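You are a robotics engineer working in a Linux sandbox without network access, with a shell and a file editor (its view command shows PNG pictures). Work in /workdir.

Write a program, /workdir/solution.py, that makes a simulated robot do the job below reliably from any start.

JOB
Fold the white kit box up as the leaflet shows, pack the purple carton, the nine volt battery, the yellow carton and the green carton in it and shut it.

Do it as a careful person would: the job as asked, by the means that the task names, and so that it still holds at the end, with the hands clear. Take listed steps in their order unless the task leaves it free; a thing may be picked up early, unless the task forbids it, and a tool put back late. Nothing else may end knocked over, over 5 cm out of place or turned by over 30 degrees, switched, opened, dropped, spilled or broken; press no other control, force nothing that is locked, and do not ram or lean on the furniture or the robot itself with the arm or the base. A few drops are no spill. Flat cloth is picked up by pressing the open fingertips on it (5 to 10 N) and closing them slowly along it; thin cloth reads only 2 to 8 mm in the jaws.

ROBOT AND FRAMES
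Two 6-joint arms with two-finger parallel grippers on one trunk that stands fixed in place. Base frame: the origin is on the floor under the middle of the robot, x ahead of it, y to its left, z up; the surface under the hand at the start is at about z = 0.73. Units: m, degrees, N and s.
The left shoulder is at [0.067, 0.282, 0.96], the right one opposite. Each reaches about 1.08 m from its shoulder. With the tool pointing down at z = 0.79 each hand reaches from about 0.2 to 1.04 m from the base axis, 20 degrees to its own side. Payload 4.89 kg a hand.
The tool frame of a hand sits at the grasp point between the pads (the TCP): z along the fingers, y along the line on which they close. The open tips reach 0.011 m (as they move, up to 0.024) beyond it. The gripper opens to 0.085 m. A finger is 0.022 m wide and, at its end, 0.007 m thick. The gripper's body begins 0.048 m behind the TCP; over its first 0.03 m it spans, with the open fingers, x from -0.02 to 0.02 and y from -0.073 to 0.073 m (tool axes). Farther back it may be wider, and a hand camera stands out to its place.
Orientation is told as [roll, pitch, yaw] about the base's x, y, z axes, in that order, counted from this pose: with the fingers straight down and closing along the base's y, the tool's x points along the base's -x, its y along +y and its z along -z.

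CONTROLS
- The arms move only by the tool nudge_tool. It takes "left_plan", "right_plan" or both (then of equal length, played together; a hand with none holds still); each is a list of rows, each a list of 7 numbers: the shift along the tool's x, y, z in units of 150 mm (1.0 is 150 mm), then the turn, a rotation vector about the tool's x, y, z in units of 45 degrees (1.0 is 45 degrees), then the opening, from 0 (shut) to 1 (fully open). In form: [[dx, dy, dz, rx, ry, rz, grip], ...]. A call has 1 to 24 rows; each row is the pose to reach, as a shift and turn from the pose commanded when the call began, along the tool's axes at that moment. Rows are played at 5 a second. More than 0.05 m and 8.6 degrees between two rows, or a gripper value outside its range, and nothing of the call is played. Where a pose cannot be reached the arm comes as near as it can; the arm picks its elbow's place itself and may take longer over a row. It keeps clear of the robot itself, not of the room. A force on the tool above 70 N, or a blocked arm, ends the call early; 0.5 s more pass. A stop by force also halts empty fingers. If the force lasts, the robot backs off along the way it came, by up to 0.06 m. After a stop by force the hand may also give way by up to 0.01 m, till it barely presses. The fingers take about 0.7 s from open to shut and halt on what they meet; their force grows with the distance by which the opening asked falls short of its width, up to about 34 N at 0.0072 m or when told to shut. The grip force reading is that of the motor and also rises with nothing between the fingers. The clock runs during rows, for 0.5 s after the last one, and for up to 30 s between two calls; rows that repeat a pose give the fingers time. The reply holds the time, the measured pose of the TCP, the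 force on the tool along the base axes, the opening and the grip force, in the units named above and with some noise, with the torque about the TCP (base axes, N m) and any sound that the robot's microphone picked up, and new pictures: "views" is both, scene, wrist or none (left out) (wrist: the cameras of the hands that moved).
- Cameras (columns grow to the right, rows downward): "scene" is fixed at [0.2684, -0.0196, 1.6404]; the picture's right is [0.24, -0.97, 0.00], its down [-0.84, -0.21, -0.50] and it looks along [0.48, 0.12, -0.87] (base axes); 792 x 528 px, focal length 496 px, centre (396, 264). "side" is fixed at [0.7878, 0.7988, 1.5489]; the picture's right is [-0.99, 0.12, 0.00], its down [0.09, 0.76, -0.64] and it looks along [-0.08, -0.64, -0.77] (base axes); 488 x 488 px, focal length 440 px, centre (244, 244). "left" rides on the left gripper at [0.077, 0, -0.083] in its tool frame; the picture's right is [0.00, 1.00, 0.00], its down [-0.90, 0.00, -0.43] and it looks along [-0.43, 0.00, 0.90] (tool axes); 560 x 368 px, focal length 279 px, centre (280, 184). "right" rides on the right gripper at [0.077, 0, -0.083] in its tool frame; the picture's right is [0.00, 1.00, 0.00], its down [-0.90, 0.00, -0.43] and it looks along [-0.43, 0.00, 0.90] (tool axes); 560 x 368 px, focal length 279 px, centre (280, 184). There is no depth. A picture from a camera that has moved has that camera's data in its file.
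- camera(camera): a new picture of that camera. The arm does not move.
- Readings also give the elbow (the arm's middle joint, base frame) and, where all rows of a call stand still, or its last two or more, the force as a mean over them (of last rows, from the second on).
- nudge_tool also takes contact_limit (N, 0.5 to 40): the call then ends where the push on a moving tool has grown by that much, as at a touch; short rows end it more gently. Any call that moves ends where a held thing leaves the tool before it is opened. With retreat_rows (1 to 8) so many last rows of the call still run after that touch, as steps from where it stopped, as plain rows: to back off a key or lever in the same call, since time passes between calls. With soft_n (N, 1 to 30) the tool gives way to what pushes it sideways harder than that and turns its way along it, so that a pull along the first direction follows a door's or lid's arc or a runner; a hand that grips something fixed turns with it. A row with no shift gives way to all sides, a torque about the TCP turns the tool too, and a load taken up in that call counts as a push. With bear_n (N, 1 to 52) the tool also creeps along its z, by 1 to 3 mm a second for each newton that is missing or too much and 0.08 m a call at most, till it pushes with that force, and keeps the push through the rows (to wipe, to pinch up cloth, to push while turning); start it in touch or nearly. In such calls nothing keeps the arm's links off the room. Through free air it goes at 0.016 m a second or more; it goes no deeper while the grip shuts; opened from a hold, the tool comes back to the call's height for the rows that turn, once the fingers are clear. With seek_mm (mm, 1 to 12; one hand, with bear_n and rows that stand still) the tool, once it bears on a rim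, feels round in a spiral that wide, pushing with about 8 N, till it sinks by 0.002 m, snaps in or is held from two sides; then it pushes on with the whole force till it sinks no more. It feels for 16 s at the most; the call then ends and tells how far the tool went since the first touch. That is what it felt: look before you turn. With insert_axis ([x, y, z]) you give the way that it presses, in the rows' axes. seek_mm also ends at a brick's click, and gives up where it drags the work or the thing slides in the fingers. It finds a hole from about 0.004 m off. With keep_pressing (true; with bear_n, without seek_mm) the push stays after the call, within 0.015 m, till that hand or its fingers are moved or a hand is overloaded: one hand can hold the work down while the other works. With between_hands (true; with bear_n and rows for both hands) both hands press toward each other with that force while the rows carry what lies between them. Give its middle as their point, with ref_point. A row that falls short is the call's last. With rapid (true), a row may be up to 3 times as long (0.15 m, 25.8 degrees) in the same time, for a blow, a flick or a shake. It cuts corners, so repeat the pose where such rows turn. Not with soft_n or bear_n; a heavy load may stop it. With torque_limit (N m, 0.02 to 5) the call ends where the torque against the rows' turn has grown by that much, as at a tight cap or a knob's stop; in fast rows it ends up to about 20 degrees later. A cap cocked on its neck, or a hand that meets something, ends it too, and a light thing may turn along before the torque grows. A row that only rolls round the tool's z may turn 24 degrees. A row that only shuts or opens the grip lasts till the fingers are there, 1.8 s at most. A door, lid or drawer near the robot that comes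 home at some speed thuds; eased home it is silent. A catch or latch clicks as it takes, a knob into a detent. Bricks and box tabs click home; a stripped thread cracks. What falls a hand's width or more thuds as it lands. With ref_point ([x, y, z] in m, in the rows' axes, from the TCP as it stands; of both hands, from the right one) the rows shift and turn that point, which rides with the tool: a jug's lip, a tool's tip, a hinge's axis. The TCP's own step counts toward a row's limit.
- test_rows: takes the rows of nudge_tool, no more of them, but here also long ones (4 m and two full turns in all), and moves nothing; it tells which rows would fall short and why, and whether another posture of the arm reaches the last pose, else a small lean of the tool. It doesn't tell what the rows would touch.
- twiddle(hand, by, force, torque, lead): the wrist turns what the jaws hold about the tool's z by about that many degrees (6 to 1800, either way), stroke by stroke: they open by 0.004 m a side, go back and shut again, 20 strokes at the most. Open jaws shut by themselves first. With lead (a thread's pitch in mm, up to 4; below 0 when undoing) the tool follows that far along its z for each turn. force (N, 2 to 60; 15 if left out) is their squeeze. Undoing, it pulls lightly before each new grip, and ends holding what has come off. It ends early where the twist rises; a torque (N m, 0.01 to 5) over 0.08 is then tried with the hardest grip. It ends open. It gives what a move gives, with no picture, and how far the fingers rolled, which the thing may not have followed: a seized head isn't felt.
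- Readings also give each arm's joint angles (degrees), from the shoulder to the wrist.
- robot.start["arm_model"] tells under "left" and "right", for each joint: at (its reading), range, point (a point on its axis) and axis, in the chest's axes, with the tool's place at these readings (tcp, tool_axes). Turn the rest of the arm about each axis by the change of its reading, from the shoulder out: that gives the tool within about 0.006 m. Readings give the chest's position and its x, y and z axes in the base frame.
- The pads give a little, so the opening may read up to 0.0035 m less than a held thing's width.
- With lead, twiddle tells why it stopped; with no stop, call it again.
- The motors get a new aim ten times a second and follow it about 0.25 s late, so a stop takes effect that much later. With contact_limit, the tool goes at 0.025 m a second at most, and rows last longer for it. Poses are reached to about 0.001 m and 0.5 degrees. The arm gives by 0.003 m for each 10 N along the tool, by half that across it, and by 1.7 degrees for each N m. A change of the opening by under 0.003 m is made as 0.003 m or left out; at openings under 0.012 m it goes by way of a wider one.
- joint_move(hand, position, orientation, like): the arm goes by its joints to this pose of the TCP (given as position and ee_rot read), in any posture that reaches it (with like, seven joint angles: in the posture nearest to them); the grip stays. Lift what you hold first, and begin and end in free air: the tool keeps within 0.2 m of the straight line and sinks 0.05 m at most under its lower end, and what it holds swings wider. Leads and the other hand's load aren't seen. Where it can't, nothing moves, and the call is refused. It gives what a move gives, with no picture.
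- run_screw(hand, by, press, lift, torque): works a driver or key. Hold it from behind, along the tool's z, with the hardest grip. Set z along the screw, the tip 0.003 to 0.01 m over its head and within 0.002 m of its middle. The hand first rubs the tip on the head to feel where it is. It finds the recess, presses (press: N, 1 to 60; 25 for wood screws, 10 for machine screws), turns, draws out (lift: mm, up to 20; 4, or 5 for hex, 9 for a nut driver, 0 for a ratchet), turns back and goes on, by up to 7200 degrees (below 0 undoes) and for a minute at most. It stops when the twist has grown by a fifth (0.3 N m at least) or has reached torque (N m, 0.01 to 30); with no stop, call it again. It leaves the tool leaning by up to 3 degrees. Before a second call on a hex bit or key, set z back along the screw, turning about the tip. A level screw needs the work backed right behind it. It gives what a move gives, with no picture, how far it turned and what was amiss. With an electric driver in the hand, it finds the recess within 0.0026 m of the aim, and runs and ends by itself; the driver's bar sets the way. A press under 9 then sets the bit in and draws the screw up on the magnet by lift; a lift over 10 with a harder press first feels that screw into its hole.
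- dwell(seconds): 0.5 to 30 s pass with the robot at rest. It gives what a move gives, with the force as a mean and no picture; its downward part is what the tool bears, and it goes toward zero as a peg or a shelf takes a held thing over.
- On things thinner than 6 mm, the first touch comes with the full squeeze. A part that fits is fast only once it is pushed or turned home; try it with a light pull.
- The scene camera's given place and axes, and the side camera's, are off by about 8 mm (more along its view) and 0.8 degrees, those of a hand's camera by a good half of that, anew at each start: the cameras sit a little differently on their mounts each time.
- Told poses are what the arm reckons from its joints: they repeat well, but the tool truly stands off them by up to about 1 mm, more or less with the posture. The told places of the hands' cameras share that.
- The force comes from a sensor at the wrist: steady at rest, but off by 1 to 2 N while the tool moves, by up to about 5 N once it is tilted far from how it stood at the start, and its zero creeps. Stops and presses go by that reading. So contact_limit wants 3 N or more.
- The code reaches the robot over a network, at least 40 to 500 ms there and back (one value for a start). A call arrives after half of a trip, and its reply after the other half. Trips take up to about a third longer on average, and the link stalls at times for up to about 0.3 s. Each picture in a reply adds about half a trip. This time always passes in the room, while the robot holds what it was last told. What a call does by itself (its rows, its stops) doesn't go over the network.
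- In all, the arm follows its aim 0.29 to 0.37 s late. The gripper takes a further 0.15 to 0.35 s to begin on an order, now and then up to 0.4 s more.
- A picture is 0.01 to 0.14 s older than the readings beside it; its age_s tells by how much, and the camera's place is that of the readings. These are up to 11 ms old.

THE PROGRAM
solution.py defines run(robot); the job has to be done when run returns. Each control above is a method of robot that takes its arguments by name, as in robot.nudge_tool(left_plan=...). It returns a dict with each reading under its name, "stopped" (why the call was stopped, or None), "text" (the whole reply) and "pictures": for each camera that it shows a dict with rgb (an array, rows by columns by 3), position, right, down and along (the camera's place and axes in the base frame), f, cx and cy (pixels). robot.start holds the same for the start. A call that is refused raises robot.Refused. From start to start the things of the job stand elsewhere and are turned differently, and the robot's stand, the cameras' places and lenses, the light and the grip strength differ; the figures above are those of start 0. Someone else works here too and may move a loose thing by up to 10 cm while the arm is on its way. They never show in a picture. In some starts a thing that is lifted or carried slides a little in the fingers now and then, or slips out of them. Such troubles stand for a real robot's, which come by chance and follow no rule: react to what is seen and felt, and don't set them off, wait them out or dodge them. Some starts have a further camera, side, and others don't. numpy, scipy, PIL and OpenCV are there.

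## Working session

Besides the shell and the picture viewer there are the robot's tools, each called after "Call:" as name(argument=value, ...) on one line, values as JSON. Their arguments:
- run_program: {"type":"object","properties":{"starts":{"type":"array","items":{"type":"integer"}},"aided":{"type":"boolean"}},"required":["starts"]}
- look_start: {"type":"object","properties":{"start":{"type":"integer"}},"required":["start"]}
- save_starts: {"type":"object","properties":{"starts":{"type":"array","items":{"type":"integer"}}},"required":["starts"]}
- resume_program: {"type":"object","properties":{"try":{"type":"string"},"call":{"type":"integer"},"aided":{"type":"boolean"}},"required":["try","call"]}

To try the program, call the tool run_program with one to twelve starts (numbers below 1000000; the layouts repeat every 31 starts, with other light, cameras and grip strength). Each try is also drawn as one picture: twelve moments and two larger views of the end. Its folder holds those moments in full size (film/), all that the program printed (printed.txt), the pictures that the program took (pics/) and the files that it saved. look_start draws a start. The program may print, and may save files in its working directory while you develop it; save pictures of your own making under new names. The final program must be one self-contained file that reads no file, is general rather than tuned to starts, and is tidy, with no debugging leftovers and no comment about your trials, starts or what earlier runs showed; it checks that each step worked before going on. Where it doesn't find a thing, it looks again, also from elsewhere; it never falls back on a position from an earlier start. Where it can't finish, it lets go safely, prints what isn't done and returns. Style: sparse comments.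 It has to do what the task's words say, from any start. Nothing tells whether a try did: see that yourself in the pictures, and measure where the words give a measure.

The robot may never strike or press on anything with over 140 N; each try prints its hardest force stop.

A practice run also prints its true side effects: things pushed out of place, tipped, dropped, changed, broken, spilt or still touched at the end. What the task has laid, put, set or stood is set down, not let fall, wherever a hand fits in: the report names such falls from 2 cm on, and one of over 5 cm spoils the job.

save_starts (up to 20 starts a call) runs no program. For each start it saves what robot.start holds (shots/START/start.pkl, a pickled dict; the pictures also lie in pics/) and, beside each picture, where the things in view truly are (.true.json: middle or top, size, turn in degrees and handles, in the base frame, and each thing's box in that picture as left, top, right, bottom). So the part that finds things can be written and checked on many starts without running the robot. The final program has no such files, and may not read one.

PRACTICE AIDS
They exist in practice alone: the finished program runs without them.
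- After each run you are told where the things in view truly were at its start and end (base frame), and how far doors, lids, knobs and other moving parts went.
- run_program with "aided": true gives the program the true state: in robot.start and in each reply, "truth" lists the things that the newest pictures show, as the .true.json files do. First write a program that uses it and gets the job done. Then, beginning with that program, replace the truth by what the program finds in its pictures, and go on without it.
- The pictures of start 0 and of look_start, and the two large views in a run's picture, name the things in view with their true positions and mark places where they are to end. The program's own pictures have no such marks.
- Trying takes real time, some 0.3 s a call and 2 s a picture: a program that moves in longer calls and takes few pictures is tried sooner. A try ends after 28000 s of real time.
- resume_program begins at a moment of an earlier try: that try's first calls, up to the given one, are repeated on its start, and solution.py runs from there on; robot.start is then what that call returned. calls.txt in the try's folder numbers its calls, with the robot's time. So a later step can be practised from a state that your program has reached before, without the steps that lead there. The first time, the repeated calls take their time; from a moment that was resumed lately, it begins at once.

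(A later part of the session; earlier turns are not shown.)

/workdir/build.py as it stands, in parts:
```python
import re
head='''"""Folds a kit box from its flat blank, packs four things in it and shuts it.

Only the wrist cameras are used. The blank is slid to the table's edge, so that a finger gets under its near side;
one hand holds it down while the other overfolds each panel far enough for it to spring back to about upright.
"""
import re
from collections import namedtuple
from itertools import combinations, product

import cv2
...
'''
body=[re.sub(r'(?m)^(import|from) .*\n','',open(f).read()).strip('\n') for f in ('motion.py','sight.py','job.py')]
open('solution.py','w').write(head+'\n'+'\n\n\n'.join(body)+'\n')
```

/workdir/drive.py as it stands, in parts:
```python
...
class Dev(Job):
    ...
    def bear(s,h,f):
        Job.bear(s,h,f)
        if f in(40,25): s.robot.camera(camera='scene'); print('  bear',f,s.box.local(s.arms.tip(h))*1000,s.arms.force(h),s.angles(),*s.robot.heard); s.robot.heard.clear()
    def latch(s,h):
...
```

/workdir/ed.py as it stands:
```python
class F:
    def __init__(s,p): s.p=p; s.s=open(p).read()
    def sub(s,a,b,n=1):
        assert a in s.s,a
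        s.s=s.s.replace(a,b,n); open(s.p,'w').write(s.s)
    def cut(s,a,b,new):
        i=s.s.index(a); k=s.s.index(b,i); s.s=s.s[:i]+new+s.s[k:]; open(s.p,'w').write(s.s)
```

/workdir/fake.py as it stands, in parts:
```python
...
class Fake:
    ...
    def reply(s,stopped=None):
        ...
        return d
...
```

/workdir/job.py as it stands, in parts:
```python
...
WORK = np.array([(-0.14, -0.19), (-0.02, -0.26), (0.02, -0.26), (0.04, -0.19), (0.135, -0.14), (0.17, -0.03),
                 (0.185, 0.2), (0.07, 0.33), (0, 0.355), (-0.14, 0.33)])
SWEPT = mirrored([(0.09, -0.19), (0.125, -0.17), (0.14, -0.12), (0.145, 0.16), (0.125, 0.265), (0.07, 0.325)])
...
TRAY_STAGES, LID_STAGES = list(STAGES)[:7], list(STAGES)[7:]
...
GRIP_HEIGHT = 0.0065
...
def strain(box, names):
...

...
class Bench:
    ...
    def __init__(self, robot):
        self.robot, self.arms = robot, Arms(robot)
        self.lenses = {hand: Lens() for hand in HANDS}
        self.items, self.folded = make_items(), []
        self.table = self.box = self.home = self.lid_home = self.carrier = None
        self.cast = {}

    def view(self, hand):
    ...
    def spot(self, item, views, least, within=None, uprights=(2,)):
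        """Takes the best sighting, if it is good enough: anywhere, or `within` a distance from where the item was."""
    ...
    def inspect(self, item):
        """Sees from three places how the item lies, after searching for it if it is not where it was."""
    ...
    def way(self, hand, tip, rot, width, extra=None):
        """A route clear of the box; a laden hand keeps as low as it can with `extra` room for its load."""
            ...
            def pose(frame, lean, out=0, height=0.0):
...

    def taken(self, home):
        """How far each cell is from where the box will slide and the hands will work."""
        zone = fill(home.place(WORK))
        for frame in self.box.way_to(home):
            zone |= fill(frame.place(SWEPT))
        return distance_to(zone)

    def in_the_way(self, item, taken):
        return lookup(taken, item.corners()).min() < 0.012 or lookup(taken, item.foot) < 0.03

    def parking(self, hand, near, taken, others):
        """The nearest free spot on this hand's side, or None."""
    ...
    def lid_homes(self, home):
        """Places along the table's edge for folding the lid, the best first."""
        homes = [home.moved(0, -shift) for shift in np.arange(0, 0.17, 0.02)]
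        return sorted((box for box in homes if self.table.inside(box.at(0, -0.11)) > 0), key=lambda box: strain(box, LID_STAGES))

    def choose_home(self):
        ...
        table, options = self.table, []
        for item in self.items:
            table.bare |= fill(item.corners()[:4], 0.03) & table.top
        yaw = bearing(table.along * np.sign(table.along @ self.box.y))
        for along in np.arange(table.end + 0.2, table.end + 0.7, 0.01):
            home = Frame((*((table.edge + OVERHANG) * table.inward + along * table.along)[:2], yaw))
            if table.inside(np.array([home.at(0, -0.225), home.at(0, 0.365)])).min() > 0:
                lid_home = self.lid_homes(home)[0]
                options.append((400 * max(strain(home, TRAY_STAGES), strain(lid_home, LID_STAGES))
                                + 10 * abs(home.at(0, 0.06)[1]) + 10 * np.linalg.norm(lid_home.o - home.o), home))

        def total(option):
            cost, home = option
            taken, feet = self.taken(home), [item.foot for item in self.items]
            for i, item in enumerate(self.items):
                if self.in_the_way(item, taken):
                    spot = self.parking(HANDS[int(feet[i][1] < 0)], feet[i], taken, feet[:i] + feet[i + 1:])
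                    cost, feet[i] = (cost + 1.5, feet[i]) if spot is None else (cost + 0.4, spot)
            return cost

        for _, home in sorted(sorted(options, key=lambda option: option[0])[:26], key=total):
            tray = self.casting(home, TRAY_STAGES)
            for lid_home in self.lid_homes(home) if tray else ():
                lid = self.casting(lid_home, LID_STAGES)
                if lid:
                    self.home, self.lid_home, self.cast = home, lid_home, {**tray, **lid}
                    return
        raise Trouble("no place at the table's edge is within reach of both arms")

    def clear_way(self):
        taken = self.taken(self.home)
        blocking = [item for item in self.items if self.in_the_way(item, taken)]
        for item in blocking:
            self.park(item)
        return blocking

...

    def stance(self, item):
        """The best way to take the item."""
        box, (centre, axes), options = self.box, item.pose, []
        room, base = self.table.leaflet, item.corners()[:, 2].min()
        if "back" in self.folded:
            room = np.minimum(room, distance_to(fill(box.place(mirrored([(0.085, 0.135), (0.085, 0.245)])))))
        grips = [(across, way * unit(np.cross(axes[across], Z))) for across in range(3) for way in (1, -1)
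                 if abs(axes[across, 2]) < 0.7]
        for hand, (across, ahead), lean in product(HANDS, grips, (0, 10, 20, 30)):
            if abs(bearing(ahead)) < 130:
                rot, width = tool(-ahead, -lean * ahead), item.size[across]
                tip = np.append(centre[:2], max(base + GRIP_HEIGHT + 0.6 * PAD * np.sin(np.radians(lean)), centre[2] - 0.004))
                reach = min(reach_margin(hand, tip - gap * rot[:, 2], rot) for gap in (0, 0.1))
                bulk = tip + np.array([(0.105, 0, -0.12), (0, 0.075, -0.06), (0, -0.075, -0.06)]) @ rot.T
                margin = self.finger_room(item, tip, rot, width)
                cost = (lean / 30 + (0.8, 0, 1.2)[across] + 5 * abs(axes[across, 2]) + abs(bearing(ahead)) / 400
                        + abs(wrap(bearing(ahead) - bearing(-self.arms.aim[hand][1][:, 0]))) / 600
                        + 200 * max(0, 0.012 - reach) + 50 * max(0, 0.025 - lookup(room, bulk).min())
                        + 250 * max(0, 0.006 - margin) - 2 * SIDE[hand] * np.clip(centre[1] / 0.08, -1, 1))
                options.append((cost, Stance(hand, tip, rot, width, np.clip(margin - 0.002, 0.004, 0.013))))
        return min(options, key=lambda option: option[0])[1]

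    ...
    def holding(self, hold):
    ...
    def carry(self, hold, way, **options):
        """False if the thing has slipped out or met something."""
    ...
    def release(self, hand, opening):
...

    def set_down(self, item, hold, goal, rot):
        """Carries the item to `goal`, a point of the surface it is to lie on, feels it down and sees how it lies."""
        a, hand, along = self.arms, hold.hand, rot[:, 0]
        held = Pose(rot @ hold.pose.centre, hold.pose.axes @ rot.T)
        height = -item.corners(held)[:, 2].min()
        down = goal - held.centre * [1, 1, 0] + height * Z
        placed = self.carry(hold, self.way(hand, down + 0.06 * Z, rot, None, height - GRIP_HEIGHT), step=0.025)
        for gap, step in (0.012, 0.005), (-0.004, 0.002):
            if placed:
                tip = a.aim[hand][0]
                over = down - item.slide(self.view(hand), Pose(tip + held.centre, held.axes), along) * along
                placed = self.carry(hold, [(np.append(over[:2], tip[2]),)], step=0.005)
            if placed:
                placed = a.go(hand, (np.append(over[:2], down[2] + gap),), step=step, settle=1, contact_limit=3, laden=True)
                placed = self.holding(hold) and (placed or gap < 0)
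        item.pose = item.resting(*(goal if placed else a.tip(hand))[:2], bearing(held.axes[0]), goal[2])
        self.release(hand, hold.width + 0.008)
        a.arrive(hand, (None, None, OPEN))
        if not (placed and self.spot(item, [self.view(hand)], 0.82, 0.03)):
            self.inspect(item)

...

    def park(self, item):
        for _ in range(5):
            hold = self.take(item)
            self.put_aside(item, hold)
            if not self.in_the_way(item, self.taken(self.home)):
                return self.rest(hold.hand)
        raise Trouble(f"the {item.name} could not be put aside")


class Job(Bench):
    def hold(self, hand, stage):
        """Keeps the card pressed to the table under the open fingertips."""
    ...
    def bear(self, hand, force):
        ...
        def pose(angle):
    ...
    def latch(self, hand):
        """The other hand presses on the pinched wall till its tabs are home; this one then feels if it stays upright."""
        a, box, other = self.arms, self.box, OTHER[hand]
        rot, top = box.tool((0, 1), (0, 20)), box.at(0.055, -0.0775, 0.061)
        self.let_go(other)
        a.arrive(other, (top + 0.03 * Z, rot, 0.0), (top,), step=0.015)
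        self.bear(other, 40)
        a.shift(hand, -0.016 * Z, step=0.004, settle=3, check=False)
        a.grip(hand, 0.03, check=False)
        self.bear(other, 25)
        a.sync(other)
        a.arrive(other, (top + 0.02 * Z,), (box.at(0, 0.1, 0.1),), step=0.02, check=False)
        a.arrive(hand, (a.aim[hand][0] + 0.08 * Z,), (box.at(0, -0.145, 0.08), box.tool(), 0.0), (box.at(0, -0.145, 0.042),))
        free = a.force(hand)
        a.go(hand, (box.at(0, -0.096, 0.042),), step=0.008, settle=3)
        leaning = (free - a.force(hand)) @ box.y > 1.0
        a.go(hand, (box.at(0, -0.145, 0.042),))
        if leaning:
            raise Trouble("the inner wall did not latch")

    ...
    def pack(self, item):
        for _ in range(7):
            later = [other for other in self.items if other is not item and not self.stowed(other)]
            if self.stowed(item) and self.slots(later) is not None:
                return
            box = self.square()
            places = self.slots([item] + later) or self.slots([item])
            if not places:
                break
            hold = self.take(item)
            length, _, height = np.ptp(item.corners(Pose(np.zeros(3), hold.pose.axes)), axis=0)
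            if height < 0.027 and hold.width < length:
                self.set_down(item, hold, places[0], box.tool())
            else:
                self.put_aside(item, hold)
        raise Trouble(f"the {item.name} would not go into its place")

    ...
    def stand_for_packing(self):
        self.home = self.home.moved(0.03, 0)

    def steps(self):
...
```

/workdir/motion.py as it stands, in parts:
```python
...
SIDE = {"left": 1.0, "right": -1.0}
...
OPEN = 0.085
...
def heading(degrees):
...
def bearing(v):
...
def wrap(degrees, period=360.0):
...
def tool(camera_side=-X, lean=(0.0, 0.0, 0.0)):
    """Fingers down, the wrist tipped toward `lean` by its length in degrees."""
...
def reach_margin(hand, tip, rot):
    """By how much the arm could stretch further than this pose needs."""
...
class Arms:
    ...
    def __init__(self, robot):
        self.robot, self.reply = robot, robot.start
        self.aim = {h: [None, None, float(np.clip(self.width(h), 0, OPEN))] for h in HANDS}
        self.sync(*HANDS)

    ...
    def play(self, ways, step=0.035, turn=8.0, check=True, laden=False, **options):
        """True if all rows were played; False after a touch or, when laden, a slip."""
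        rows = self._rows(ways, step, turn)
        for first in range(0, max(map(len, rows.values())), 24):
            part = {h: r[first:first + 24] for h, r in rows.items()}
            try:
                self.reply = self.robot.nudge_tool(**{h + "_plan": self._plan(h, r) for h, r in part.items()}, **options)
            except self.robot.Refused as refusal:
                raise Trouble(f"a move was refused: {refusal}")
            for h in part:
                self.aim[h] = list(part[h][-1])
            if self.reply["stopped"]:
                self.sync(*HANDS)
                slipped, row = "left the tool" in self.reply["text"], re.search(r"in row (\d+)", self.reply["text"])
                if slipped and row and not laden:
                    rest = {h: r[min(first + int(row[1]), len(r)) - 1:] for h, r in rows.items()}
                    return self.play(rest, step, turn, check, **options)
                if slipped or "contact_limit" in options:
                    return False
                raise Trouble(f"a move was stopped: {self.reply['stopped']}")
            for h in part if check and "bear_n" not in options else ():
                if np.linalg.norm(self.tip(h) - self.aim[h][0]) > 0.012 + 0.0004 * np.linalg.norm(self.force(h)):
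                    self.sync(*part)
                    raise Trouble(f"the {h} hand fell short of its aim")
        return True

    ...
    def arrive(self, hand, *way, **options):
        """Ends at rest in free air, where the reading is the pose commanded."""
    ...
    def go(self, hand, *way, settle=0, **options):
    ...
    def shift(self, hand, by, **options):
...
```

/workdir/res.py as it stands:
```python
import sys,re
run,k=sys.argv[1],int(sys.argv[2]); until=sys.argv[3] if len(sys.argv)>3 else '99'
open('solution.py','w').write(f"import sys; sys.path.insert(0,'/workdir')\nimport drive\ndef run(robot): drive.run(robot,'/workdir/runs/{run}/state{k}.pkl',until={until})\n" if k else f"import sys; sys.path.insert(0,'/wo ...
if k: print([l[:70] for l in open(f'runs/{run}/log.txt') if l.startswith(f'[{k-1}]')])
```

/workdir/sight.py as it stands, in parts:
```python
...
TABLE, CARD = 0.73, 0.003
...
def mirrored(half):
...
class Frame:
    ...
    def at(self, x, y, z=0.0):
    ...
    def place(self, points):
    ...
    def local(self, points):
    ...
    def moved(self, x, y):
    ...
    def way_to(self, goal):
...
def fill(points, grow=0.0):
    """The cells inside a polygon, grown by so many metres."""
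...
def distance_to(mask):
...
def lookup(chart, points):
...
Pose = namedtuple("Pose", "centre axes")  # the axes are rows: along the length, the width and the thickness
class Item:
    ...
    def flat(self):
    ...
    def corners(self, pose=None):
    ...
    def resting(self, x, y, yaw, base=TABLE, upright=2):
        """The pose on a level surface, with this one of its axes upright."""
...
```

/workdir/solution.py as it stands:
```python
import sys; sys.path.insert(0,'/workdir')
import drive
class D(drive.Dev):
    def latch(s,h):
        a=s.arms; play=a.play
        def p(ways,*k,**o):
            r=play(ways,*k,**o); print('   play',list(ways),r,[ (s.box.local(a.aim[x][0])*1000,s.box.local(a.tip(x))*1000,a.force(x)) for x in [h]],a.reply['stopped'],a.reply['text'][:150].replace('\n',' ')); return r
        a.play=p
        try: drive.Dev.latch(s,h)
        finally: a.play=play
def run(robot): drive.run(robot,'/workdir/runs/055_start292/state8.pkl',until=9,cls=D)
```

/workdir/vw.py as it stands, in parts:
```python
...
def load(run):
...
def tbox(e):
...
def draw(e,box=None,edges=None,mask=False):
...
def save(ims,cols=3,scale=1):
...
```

```bash
cd /workdir; python - <<'E'
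from ed import F
f=F('job.py')
f.sub('''        self.bear(other, 40)
        a.shift(hand, -0.016 * Z, step=0.004, settle=3, check=False)
''','''        clicks = a.clicks
        for force, slide in (40, 0.016), (52, 0.006):
            if a.clicks == clicks:
                self.bear(other, force)
                a.shift(hand, -slide * Z, step=0.004, settle=3, check=False)
''')
f.sub('''        a.arrive(hand, (a.aim[hand][0] + 0.08 * Z,), (box.at(0, -0.145, 0.08), box.tool(), 0.0), (box.at(0, -0.145, 0.042),))
''','''        a.arrive(hand, (a.aim[hand][0] + 0.11 * Z,), (box.at(0, -0.145, 0.12), box.tool()))
        a.arrive(hand, (None, None, 0.0), (box.at(0, -0.145, 0.042),))
''')
f=F('motion.py')
f.sub("self.robot, self.reply = robot, robot.start\n","self.robot, self.reply, self.clicks = robot, robot.start, 0\n")
f.sub('''            for h in part:
                self.aim[h] = list(part[h][-1])
''','''            self.clicks += self.reply["text"].count("click")
            for h in part:
                self.aim[h] = list(part[h][-1])
''')
f=F('drive.py'); f.sub("if f in(40,25)","if f in(40,52,25)")
f=F('solution.py'); f.sub(",a.reply['text'][:150].replace('\\n',' ')",",a.clicks")
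E
```

```text
(no output)
```

Call:
resume_program(try="055_start292", call=195, aided=true)

```text
start 292: the program ran to its end; ended at 540 s after 34 calls; force stops 0; side effects: none; picture: runs/057_start292/film.png
truly, at the start (base frame, m): white kit box middle [0.761, -0.006, 0.731], turned -31.0 degrees; purple carton middle [0.857, 0.376, 0.738], turned -141.0 degrees; white kit box inside top [0.762, -0.004, 0.733], turned -31.0 degrees; nine volt battery middle [0.718, 0.317, 0.739], turned 83.0 degrees; yellow carton middle [0.714, -0.307, 0.74], turned 34.0 degrees; green carton middle [0.857, -0.254, 0.739], turned 98.0 degrees; white kit box left back ear middle [0.719, 0.141, 0.731], turned to 0.0 degrees (shut 90.0, open 0.0); white kit box inner wall middle [0.679, -0.144, 0.731], turned to 0.0 degrees (shut 90.0, open 0.0); white kit box left lid wing middle [0.781, 0.226, 0.731], turned to 0.0 degrees (shut 90.0, open 0.0); white kit box wall top middle [0.693, -0.12, 0.731], turned to -0.0 degrees (shut 90.0, open 0.0); white kit box left side middle [0.665, 0.051, 0.731], turned to 0.0 degrees (shut 90.0, open 0.0); white kit box front wall middle [0.707, -0.097, 0.731], turned to -0.0 degrees (shut 90.0, open 0.0); white kit box right front ear middle [0.801, -0.154, 0.731], turned to -0.0 degrees (shut 90.0, open 0.0); white kit box left front ear middle [0.611, -0.042, 0.731], turned to -0.0 degrees (shut 90.0, open 0.0); white kit box back wall middle [0.814, 0.085, 0.731], turned to -0.0 degrees (shut 90.0, open 0.0); white kit box lid middle [0.866, 0.172, 0.731], turned to 0.0 degrees (shut 90.0, open 0.0)
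truly, at the end (base frame, m): white kit box middle [0.661, -0.034, 0.732], turned -1.0 degrees; purple carton middle [0.857, 0.376, 0.738], turned -141.0 degrees; white kit box inside top [0.661, -0.032, 0.733], turned -1.0 degrees; nine volt battery middle [0.717, 0.373, 0.739], turned 83.0 degrees; yellow carton middle [0.714, -0.307, 0.74], turned 34.0 degrees; green carton middle [0.857, -0.254, 0.739], turned 98.0 degrees; white kit box left back ear middle [0.603, 0.042, 0.756], turned to 97.0 degrees (shut 90.0, open 0.0); white kit box right back ear middle [0.722, 0.04, 0.756], turned to 96.6 degrees (shut 90.0, open 0.0); white kit box back wall middle [0.663, 0.072, 0.731], turned to 0.0 degrees (shut 90.0, open 0.0); white kit box wall top middle [0.66, -0.112, 0.779], turned to 95.0 degrees (shut 90.0, open 0.0); white kit box left side middle [0.575, -0.032, 0.756], turned to 89.8 degrees (shut 90.0, open 0.0); white kit box left front ear middle [0.603, -0.111, 0.756], turned to 89.6 degrees (shut 90.0, open 0.0); white kit box lid middle [0.665, 0.172, 0.731], turned to -0.0 degrees (shut 90.0, open 0.0); white kit box right side middle [0.748, -0.036, 0.756], turned to 89.8 degrees (shut 90.0, open 0.0); white kit box front wall middle [0.66, -0.116, 0.756], turned to 89.5 degrees (shut 90.0, open 0.0); white kit box inner wall middle [0.66, -0.109, 0.755], turned to 85.4 degrees (shut 90.0, open 0.0)
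truly, parts that move: white kit box left back ear turns from 90 (shut) to 0 (open) degrees: 0 at the start, 0 to 97 on the way, 97 at the end; white kit box inner wall turns from 90 (shut) to 0 (open) degrees: 0 at the start, 0 to 125 on the way, 85.4 at the end; white kit box left lid wing turns from 90 (shut) to 0 (open) degrees: 0 at the start, 0 to 0 on the way, -0 at the end; white kit box wall top turns from 90 (shut) to 0 (open) degrees: -0 at the start, -0 to 95.3 on the way, 95 at the end; white kit box left side turns from 90 (shut) to 0 (open) degrees: 0 at the start, 0 to 89.8 on the way, 89.8 at the end; white kit box front wall turns from 90 (shut) to 0 (open) degrees: -0 at the start, -0 to 90.6 on the way, 89.5 at the end; white kit box right front ear turns from 90 (shut) to 0 (open) degrees: -0 at the start, -0 to 91.2 on the way, 89.6 at the end; white kit box left front ear turns from 90 (shut) to 0 (open) degrees: -0 at the start, -0 to 91.3 on the way, 89.6 at the end
ended at step 8 True
```

```bash
cd /workdir; cut -c1-230 runs/057_start292/log.txt | sed 's/array//g'
```

```text
  #198 loc2 ag0.97 err[ 1.4 -0.6] -0.1 off[ 3.9 -2.2] 0.9 fw=46 iw=40 LF=81 Ls=84 RF=81
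  #202 loc1 ag0.35 err[ 7.6 -1.6] -1.9 off[-2.3 -1.1] -0.9 LB=97 RB=97 Rs=84
  pinched 0.0104 fw=91 iw=123 LF=90 Ls=87 RF=90 Rs=87 wt=53
   play ['left'] True [(([-34.6, -78.4,  27.8]), ([-34.4, -78.7,  27.8]), ([ 0.5, -0.3, -0.1]))] None 0
   play ['left'] True [(([-34.6, -78.4,  27.8]), ([-34.4, -78.7,  27.8]), ([ 0.5, -0.3, -0.1]))] None 0
   play ['left'] True [(([-34.6, -78.4,  27.8]), ([-34.4, -78.7,  27.8]), ([ 0.4, -0.5, -0.3]))] None 0
   play ['left'] True [(([-34.6, -78.4,  27.8]), ([-33.3, -79.7,  27.9]), ([ 3.2, -3.2, -1.9]))] None 0
  bear 40 [ 55.5 -79.9  53.6] [-7.   9.9 30.1] iw=119 wt=61
   play ['right'] True [(([-34.6, -78.4,  11.8]), ([-32.7, -79.6,  27.2]), ([-0.8, -6.1, 31.4]))] None 0
   play ['left'] True [(([-34.6, -78.4,  11.8]), ([-32.1, -80.1,  24.1]), ([ 2.8, -7. , 24.3]))] None 2
  bear 52 [ 56.6 -80.5  50.4] [-9.1 16.4 47.8] iw=87 Ls=90 Rs=90 wt=93 217: click, click
   play ['right'] True [(([-34.6, -78.4,   5.8]), ([-31.8, -80. ,  23.7]), ([-0.1, -8.5, 35.1]))] None 2
   play ['right'] True [(([-34.8, -78.4,   6.4]), ([-32.3, -79.9,  24.2]), ([ 0.8, -1.1, -0.1]))] None 2
   play ['left'] True [(([-34.8, -78.4,   6.4]), ([-31.9, -80. ,  23.8]), ([ 0.6, -0.8,  0. ]))] None 2
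  bear 25 [ 57.3 -81.5  50.2] [-0.1  3.2 27.3] iw=85 wt=95
   play ['left'] True [(([-34.8, -78.4,   6.4]), ([-31.4, -80.1,  23.4]), ([ 0.5, -0.4, -0.1]))] None 2
   play ['right'] True [(([   0., -145.,  120.]), ([  -0.1, -145.7,  120.3]), ([-0.7, -0.7, -0.1]))] None 2
   play ['right'] True [(([   0., -145.,   42.]), ([  -0.3, -144.5,   41.8]), ([ 0.2, -0.6,  0.1]))] None 2
   play ['right'] True [(([  0., -96.,  42.]), ([  0.3, -96.2,  42.5]), ([ 0.1, -0.5, -0.1]))] None 2
   play ['right'] True [(([   0., -145.,   42.]), ([  -0.1, -145.7,   42.3]), ([ 0. , -0.3, -0.5]))] None 2
[8] fold the inner wall ok call 229 t540 F52 
```

```bash
cd /workdir; python - <<'E'
from ed import F
f=F('job.py')
f.sub("for shift in np.arange(0, 0.17, 0.02)]","for shift in np.arange(0, 0.25, 0.02)]")
f.cut("    def taken(self, home):","    def in_the_way",'''    def taken(self, home, lid_home):
        """How far each cell is from where the box will slide and the hands will work."""
        zone = fill(home.place(WORK))
        for frame in self.box.way_to(home):
            zone |= fill(frame.place(SWEPT))
        for frame in home.way_to(lid_home):
            zone |= fill(frame.place(SWEPT))
        return distance_to(zone)

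''')
f.sub('''+ 10 * abs(home.at(0, 0.06)[1]) + 10 * np.linalg.norm(lid_home.o - home.o), home))''','''+ 10 * abs(home.at(0, 0.06)[1]) + 10 * np.linalg.norm(lid_home.o - home.o), home, lid_home))''')
f.sub('''            cost, home = option
            taken, feet = self.taken(home), [item.foot for item in self.items]''','''            cost, *homes = option
            taken, feet = self.taken(*homes), [item.foot for item in self.items]''')
f.sub("for _, home in sorted(sorted(options, key=lambda option: option[0])[:26], key=total):","for _, home, _ in sorted(sorted(options, key=lambda option: option[0])[:26], key=total):")
f.sub("self.taken(self.home)","self.taken(self.home, self.lid_home)",9)
f.sub('''        self.home = self.home.moved(0.03, 0)
''','''        self.home = self.lid_home = self.home.moved(0.03, 0)
''')
E
grep -n "taken(" job.py; python res.py x 0
```

```text
272:    def taken(self, home, lid_home):
331:            taken, feet = self.taken(*homes), [item.foot for item in self.items]
348:        taken = self.taken(self.home, self.lid_home)
457:        goal = self.parking(hand, item.foot, self.taken(self.home, self.lid_home), [other.foot for other in self.items if other is not item])
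469:            if not self.in_the_way(item, self.taken(self.home, self.lid_home)):
```

Call:
run_program(starts=[0], aided=true)

```text
start 0: the program ran to its end; ended at 1261 s after 575 calls; force stops 0; side effects: none; picture: runs/058_start0/film.png
truly, at the start (base frame, m): white kit box middle [0.7, 0.089, 0.731], turned -20.0 degrees; purple carton middle [1.065, 0.3, 0.738], turned -26.0 degrees; white kit box inside top [0.7, 0.09, 0.733], turned -20.0 degrees; nine volt battery middle [0.978, 0.432, 0.739], turned 94.0 degrees; yellow carton middle [0.737, -0.233, 0.74], turned -55.0 degrees; green carton middle [0.497, -0.038, 0.739], turned 97.0 degrees; white kit box inner wall middle [0.645, -0.062, 0.731], turned to -0.0 degrees (shut 90.0, open 0.0); white kit box wall top middle [0.654, -0.036, 0.731], turned to -0.0 degrees (shut 90.0, open 0.0); white kit box front wall middle [0.664, -0.011, 0.731], turned to -0.0 degrees (shut 90.0, open 0.0); white kit box right front ear middle [0.767, -0.05, 0.731], turned to -0.0 degrees (shut 90.0, open 0.0); white kit box left back ear middle [0.632, 0.225, 0.731], turned to 0.0 degrees (shut 90.0, open 0.0); white kit box left lid wing middle [0.677, 0.32, 0.731], turned to 0.0 degrees (shut 90.0, open 0.0); white kit box left front ear middle [0.559, 0.025, 0.731], turned to -0.0 degrees (shut 90.0, open 0.0); white kit box left side middle [0.596, 0.127, 0.731], turned to 0.0 degrees (shut 90.0, open 0.0); white kit box back wall middle [0.736, 0.188, 0.731], turned to -0.0 degrees (shut 90.0, open 0.0); white kit box lid middle [0.77, 0.283, 0.731], turned to -0.0 degrees (shut 90.0, open 0.0)
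truly, at the end (base frame, m): white kit box middle [0.566, 0.028, 0.731], turned -45.0 degrees; purple carton middle [0.555, 0.073, 0.741], turned -45.0 degrees; white kit box inside top [0.567, 0.029, 0.733], turned -45.0 degrees; nine volt battery middle [0.513, 0.031, 0.742], turned 136.0 degrees; yellow carton middle [0.569, -0.02, 0.743], turned -44.0 degrees; green carton middle [0.61, 0.022, 0.742], turned -44.0 degrees; white kit box wall top middle [0.511, -0.028, 0.779], turned to 93.0 degrees (shut 90.0, open 0.0); white kit box left front ear middle [0.47, 0.012, 0.756], turned to 89.6 degrees (shut 90.0, open 0.0); white kit box front wall middle [0.508, -0.031, 0.756], turned to 89.4 degrees (shut 90.0, open 0.0); white kit box inner wall middle [0.513, -0.026, 0.756], turned to 86.2 degrees (shut 90.0, open 0.0); white kit box lid flap middle [0.516, -0.022, 0.753], turned to 85.2 degrees (shut 90.0, open 0.0); white kit box right front ear middle [0.552, -0.068, 0.756], turned to 89.6 degrees (shut 90.0, open 0.0); white kit box left side middle [0.504, 0.088, 0.756], turned to 89.8 degrees (shut 90.0, open 0.0); white kit box left lid wing middle [0.512, 0.087, 0.758], turned to 95.8 degrees (shut 90.0, open 0.0); white kit box lid middle [0.57, 0.033, 0.776], turned to 94.5 degrees (shut 90.0, open 0.0); white kit box right lid wing middle [0.626, -0.025, 0.758], turned to 97.6 degrees (shut 90.0, open 0.0)
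truly, parts that move: white kit box inner wall turns from 90 (shut) to 0 (open) degrees: -0 at the start, -0 to 124.4 on the way, 86.2 at the end; white kit box wall top turns from 90 (shut) to 0 (open) degrees: -0 at the start, -0.1 to 95.1 on the way, 93 at the end; white kit box front wall turns from 90 (shut) to 0 (open) degrees: -0 at the start, -1 to 90.6 on the way, 89.4 at the end; white kit box right front ear turns from 90 (shut) to 0 (open) degrees: -0 at the start, -70 to 148.5 on the way, 89.6 at the end; white kit box left back ear turns from 90 (shut) to 0 (open) degrees: 0 at the start, -71.6 to 163.1 on the way, 93.2 at the end; white kit box left lid wing turns from 90 (shut) to 0 (open) degrees: 0 at the start, -0.1 to 161.1 on the way, 95.8 at the end; white kit box left front ear turns from 90 (shut) to 0 (open) degrees: -0 at the start, -71.6 to 152.8 on the way, 89.6 at the end; white kit box left side turns from 90 (shut) to 0 (open) degrees: 0 at the start, -0.1 to 158.6 on the way, 89.8 at the end
ended at step 20 True
```

```bash
cd /workdir; grep -vE '^    |  no .*(near side|inner crease)| loc[12] ag' runs/058_start0/log.txt | cut -c1-190 | head -70
```

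```text
  #23 spot purp [1.066, 0.301] err[1.4 0.7 0.5] 5 tilt0/0
  #23 spot nine [0.979, 0.429] err[ 0.8 -3.   0. ] 1 tilt0/0
  #23 spot yell [0.737, -0.231] err[-0.3  1.6  0. ] 0 tilt0/0
  #23 spot gree [0.497, -0.038] err[-0.5  0.3  0. ] -0 tilt0/0
[0] find the box and the things to pack ok call 23 t43 F2 
[1] choose where to fold ok call 105 t43 F0 
  home [0.673, 0.177, 45.0] edge 0.29 end 0.211 lid [0.546, 0.05, 45.0] rlrllrrrlll
  #110 spot gree [0.496, -0.039] err[-0.9 -1.   0. ] -1 tilt0/0
  #112 spot gree [0.496, -0.039] err[-0.8 -0.9  0. ] -0 tilt0/0
  #127 spot gree [0.615, -0.169] err[-0.7 -2.   0. ] -1 tilt0/0
  pull
  pull
  preload out40.1 edge50.0
  preload out43.2 edge48.5
[2] fold the far side ok call 173 t235 F37 RB=-39 RF=-39 Rs=94
[3] fold the near side ok call 188 t287 F37 LB=-40 LF=-40 Ls=94
[4] fold the front ears ok call 204 t334 F37 LF=81 Ls=87 RF=79 Rs=87
[5] fold the back ears ok call 222 t395 F37 LB=97 RB=97 Rs=89
  hook iw=38
[6] fold the inner crease ok call 237 t437 F37 
  hook fw=44 Ls=85 RF=81 Rs=84
[7] fold the front wall ok call 252 t481 F37 
  pinched 0.0096 fw=91 iw=123 LF=90 Ls=88 RF=90 Rs=88 wt=56
  bear 40 [ 55.6 -79.2  54.4] [-2.5  3.5 31.2] iw=118 wt=61
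  bear 25 [ 56.4 -78.5  51. ] [ 1.6  4.1 25.7] iw=85 Ls=90 Rs=90 wt=95 273: click, click
[8] fold the inner wall ok call 283 t562 F40 
[9] bring the lid within reach ok call 283 t562 F0 
  #288 loc3 ag0.94 err[0.5 0.4] -0.1 off[  5.7 177.2] -0.1 
  tow
  #300 loc3 ag0.84 err[ 0.8 -0.2] -0.0 off[-1.   0.3] -0.0 wt=93
  preload out29.8 edge41.1
  preload out35.1 edge40.1
[10] fold the far wing ok call 326 t671 F37 Rw=98
  #331 loc3 ag0.81 err[0.9 0.2] -0.1 off[-0.4  0.7] -0.1 
[11] fold the near wing ok call 345 t730 F36 Lw=96
  #350 loc3 ag0.81 err[1.2 0.2] 0.0 off[-0.7  0.7] 0.0 
  preload out33.9 edge41.6
  preload out37.1 edge40.2
[12] fold the flap ok call 372 t792 F37 flap=52
  #377 loc3 ag0.71 err[ 0.9 -0.1] -0.1 off[-0.4  2.3] -0.1 
  hook bw=42
[13] fold the back ok call 390 t847 F38 
[14] slide the box wholly onto the table ok call 390 t847 F0 
  tow
  #405 spot purp [1.065, 0.3] err[ 0.1 -0.2  0.5] 0 tilt0/0
  #407 spot purp [1.065, 0.3] err[-0.1 -0.5  0.5] 1 tilt0/0
  #422 spot purp [0.947, 0.312] err[ 0.2 -0.7  0.5] 0 tilt0/0
  #428 spot purp [0.948, 0.312] err[ 0.6 -0.8  0.5] 0 tilt0/0
  #430 spot purp [0.948, 0.312] err[ 1.3 -1.1  0.5] 0 tilt0/0
  #446 spot purp [0.556, 0.075] err[-0.6 -0.1  0.5] 0 tilt0/0
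[15] pack the purple carton ok call 446 t969 F3 
  #452 spot nine [0.977, 0.429] err[-1.4 -2.5  0. ] 3 tilt0/0
  #454 spot nine [0.976, 0.433] err[-1.7  0.6  0. ] 0 tilt0/0
  #469 spot nine [0.95, 0.432] err[-2.1  0.3  0. ] -2 tilt0/0
  #475 spot nine [0.951, 0.428] err[-1.1 -3.9  0. ] -1 tilt0/0
  #477 spot nine [0.951, 0.429] err[-1.1 -2.9  0. ] 0 tilt0/0
  #493 spot nine [0.513, 0.031] err[-0.9 -1.2  0. ] 4 tilt0/0
[16] pack the nine volt battery ok call 493 t1070 F3 
  #499 spot yell [0.738, -0.232] err[0.9 1.2 0. ] 0 tilt0/0
  #501 spot yell [0.738, -0.232] err[0.7 1.1 0. ] 1 tilt0/0
  #516 spot yell [0.574, -0.02] err[ 2.9 -1.8  0. ] 0 tilt0/0
[17] pack the yellow carton ok call 516 t1121 F2 
  #522 spot gree [0.616, -0.169] err[-0.2 -2.1  0. ] -0 tilt0/0
  #524 spot gree [0.615, -0.17] err[-0.9 -3.   0. ] -1 tilt0/0
  #540 spot gree [0.612, 0.025] err[0.4 1.2 0. ] 0 tilt0/0
[18] pack the green carton ok call 540 t1171 F3 
  #542 spot purp [0.557, 0.076] err[0.2 0.7 0.5] 0 tilt0/0
  #544 spot nine [0.516, 0.031] err[ 2.3 -1.3  0. ] 0 tilt0/0
  #546 spot yell [0.57, -0.018] err[-1.1  0.2  0. ] 1 tilt0/0
  #548 spot gree [0.612, 0.025] err[-0.2  0.9  0. ] 0 tilt0/0
```

```bash
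cd /workdir
sed -n '/^\[14\]/,/^\[16\]/p' runs/055_start64/log.txt | cut -c1-170; cat runs/055_start64/printed.txt | head -5
```

```text
[14] slide the box wholly onto the table ok call 347 t878 F0 
  #350 loc1 ag0.87 err[0.3 0.4] -0.2 off[-24.6  -0.4] -2.2 
  tow
  #359 loc1 ag0.85 err[-0.   0.4] 0.0 off[-0.3 -0.4] 0.0 
  #362 spot purp [0.863, 0.246] err[-1.3 -0.6  0.5] -0 tilt0/0
  #364 spot purp [0.863, 0.246] err[-1.4 -0.8  0.5] 0 tilt0/0
  INSPECT purple carton
  #379 spot purp [0.691, -0.032] err[-0.3  0.   0.5] -1 tilt0/0
  #381 spot purp [0.69, -0.032] err[-1.2 -0.2  0.5] -0 tilt0/0
  #383 spot purp [0.69, -0.032] err[-1.2  0.4  0.5] -0 tilt0/0
  inspected purp [0.69, -0.032] err[-0.9  0.2  0.5] -0 tilt0/0
[15] pack the purple carton ok call 383 t962 F3 bw=39 LB=94 Ls=92
  #386 loc1 ag0.96 err[-0.7  0.6] -0.2 off[-3.6 -9.6] 0.8 
  #389 spot nine [0.871, 0.35] err[-0.1 -2.3  0. ] 1 tilt0/0
  #391 spot nine [0.87, 0.351] err[-0.5 -0.7  0. ] 1 tilt0/0
  #407 spot nine [0.684, -0.103] err[-4.9 -0.6  0. ] 1 tilt0/0
[16] pack the nine volt battery ok call 407 t1015 F3 
ended at step 20 True
```

```bash
cd /workdir; sed -n '364,380p' runs/055_start64/calls.txt | tr '\n' ';'; cat > /tmp/t.py <<'E'
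import sys; sys.path.insert(0,'/workdir')
from vw import *
D=load('055_start64'); ks=[n for n in sorted(D) if 362<n<380]; print(ks)
for n in ks:
    e=D[n]; t=e['T']['purple carton']; b=tbox(e); print(n,b.local(np.array(t['centre']))*1000,t['yaw'],t.get('tilt'),b.pose, b.local(e['view'].told)*1000)
save([draw(D[n]) for n in ks],cols=2)
E
python /tmp/t.py
```

```text
364 920.0 s camera;365 921.9 s nudge_tool;366 925.0 s nudge_tool;367 927.8 s nudge_tool;368 930.1 s nudge_tool;369 935.8 s nudge_tool;370 938.3 s nudge_tool;371 938.6 s camera;372 940.4 s nudge_tool;373 943.0 s nudge_tool;374 944.9 s nudge_tool;375 946.8 s nudge_tool;376 948.5 s nudge_tool;377 952.9 s nudge_tool;378 956.6 s nudge_tool;379 956.8 s camera;380 959.2 s nudge_tool;[364, 371, 379]
364 [136. 305.   8.] -137.0 0 [ 0.73 -0.06 90.  ] [ 76.1 250.6 158.5]
371 [-30.4   34.54  72.  ] -180.0 0 [ 0.72 -0.07 91.  ] [-111.39   35.95  171.3 ]
379 [-32.38  35.57  11.  ] -179.0 0 [ 0.72 -0.07 91.  ] [-111.57   36.85  223.1 ]
```

View /tmp/a.png

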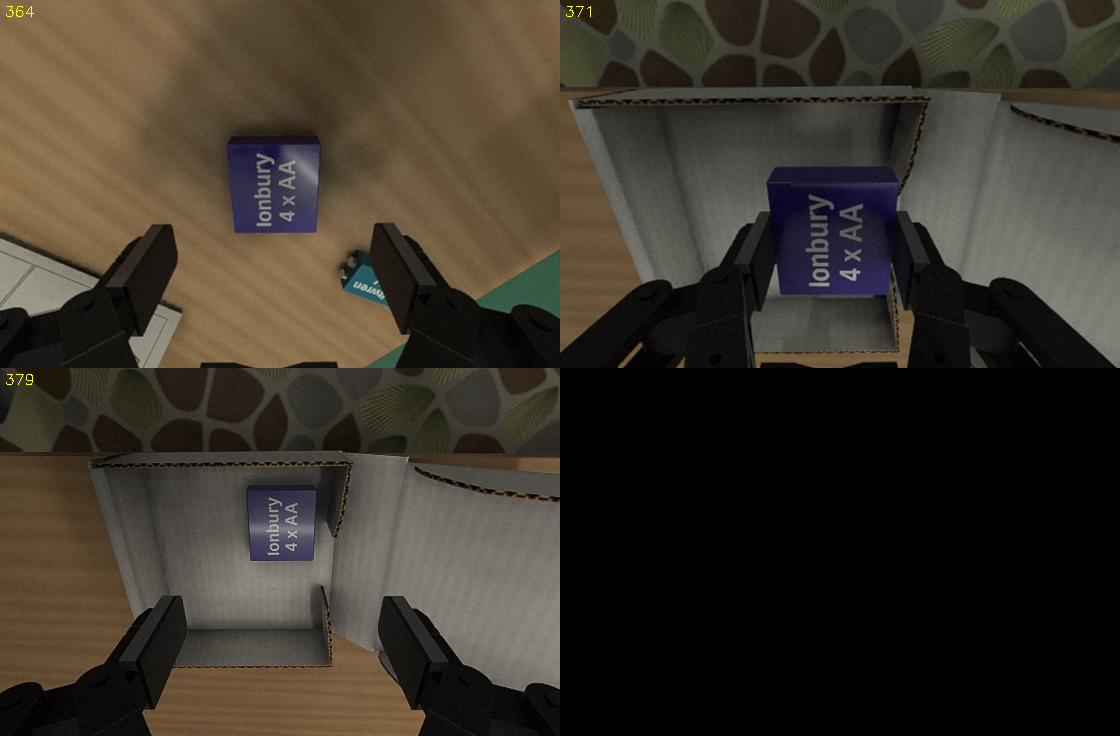

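```bash
cd /workdir; cp job.py /tmp/job_058.py; python - <<'E'
from ed import F
f=F('job.py')
f.sub("self.table = self.box = self.home = self.lid_home = self.carrier = None","self.table = self.box = self.home = self.lid_home = self.pack_home = self.carrier = None")
f.sub('''                    self.home, self.lid_home, self.cast = home, lid_home, {**tray, **lid}
''','''                    self.home, self.lid_home, self.pack_home = home, lid_home, lid_home.moved(0.03, 0)
                    self.cast = {**tray, **lid}
''')
f.sub("self.home = self.lid_home = self.home.moved(0.03, 0)","self.home = self.lid_home = self.pack_home")
f.sub('''    def stance(self, item):
        """The best way to take the item."""
        box, (centre, axes), options = self.box, item.pose, []
        room, base = self.table.leaflet, item.corners()[:, 2].min()
        if "back" in self.folded:
            room = np.minimum(room, distance_to(fill(box.place(mirrored([(0.085, 0.135), (0.085, 0.245)])))))
''','''    def crowding(self, tip, rot, packing=False):
        """By how much the gripper or its camera comes too near the leaflet or the raised lid."""
        bulk = tip + np.array([(0.105, 0, -0.12), (0, 0.075, -0.06), (0, -0.075, -0.06)]) @ rot.T
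        room = lookup(self.table.leaflet, bulk)
        if packing or "back" in self.folded:
            x, y, _ = self.pack_home.local(bulk).T
            room = np.minimum(room, np.maximum(np.abs(x) - 0.085, np.abs(y - 0.19) - 0.055))
        return max(0, 0.025 - room.min())

    def stance(self, item):
        """The best way to take the item."""
        (centre, axes), base, options = item.pose, item.corners()[:, 2].min(), []
''')
f.sub('''                bulk = tip + np.array([(0.105, 0, -0.12), (0, 0.075, -0.06), (0, -0.075, -0.06)]) @ rot.T
                margin =''','''                margin =''')
f.sub("50 * max(0, 0.025 - lookup(room, bulk).min())","80 * self.crowding(tip, rot)")
f.cut("    def set_down(self","    def park(self",'''    def lower(self, item, hold, goal, rot):
        """Carries the item to `goal`, a point of the surface it is to lie on; False if it is held up on the way down."""
        a, hand, along = self.arms, hold.hand, rot[:, 0]
        held = Pose(rot @ hold.pose.centre, hold.pose.axes @ rot.T)
        height = -item.corners(held)[:, 2].min()
        down = goal - held.centre * [1, 1, 0] + height * Z
        free = self.carry(hold, self.way(hand, down + 0.06 * Z, rot, None, height - GRIP_HEIGHT), step=0.025)
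        for gap, step in (0.012, 0.005), (-0.004, 0.002):
            if free:
                tip = a.aim[hand][0]
                x, y, z = down - item.slide(self.view(hand), Pose(tip + held.centre, held.axes), along) * along
                free = (self.carry(hold, [(np.array([x, y, tip[2]]),)], step=0.005)
                        and a.go(hand, (np.array([x, y, down[2] + gap]),), step=step, settle=1, contact_limit=3, laden=True))
        item.pose = item.resting(*(a.tip(hand) + held.centre)[:2], bearing(held.axes[0]), goal[2])
        return a.tip(hand)[2] < down[2] + 0.014 or not self.holding(hold)

    def leave(self, item, hold):
        """Lets go and sees how the item lies."""
        self.release(hold.hand, hold.width + 0.008)
        self.arms.arrive(hold.hand, (None, None, OPEN))
        if not self.spot(item, [self.view(hold.hand)], 0.82, 0.04):
            self.inspect(item)

    def put_aside(self, item, hold):
        """Sets it on the table, turned so that it is easy to take and tipped so that it comes to lie flat."""
        hand, now = hold.hand, bearing(-self.arms.aim[hold.hand][1][:, 0])
        others = [other.foot for other in self.items if other is not item]
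        goal = self.parking(hand, item.foot, self.taken(self.home, self.lid_home), others)
        if goal is None:  # Leave it where the other hand can take it on.
            inward, y = self.table.inward, -0.08 * SIDE[hand]
            goal = np.array([(self.table.edge + 0.08 - y * inward[1]) / inward[0], y, TABLE])

        def awkward(yaw):
            rot = tool(-heading(yaw))
            grips = wrap(bearing(rot @ hold.pose.axes[1]) + np.array([90, -90]))
            later = min(self.crowding(goal, tool(-heading(grip)), True) for grip in grips if abs(grip) < 120)
            return self.crowding(goal, rot) + later + abs(yaw - now) / 20000

        ahead = heading(min(range(-120, 121, 10), key=awkward))
        rots = [tool(-ahead, -lean * ahead) for lean in (0, 10, 20, 30, 38, -10, -20, -30, -38)]
        rots = [rot for rot in rots if reach_margin(hand, goal + 0.07 * Z, rot) > 0] or rots
        self.lower(item, hold, goal, max(rots, key=lambda rot: round(abs(rot[2] @ hold.pose.axes[2]), 3)))
        self.leave(item, hold)

''')
f.sub('''            if height < 0.027 and hold.width < length:
                self.set_down(item, hold, places[0], box.tool())
''','''            if height < 0.027 and hold.width < length and self.lower(item, hold, places[0], box.tool()):
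                self.leave(item, hold)
''')
f.sub("x, y, z = down - item.slide","x, y, _ = down - item.slide")
f.sub('''                options.append((400 * max(strain(home, TRAY_STAGES), strain(lid_home, LID_STAGES))
                                + 10 * abs(home.at(0, 0.06)[1]) + 10 * np.linalg.norm(lid_home.o - home.o), home, lid_home))
''','''                cost = (400 * max(strain(home, TRAY_STAGES), strain(lid_home, LID_STAGES))
                        + 10 * abs(home.at(0, 0.06)[1]) + 10 * np.linalg.norm(lid_home.o - home.o))
                options.append((cost, home, lid_home))
''')
E
python build.py; python -m pyflakes solution.py 2>/dev/null; awk 'length>132' solution.py | wc -l; wc -l solution.py; python -c "import solution"; python res.py x 0
```

```text
0
1431 solution.py
```

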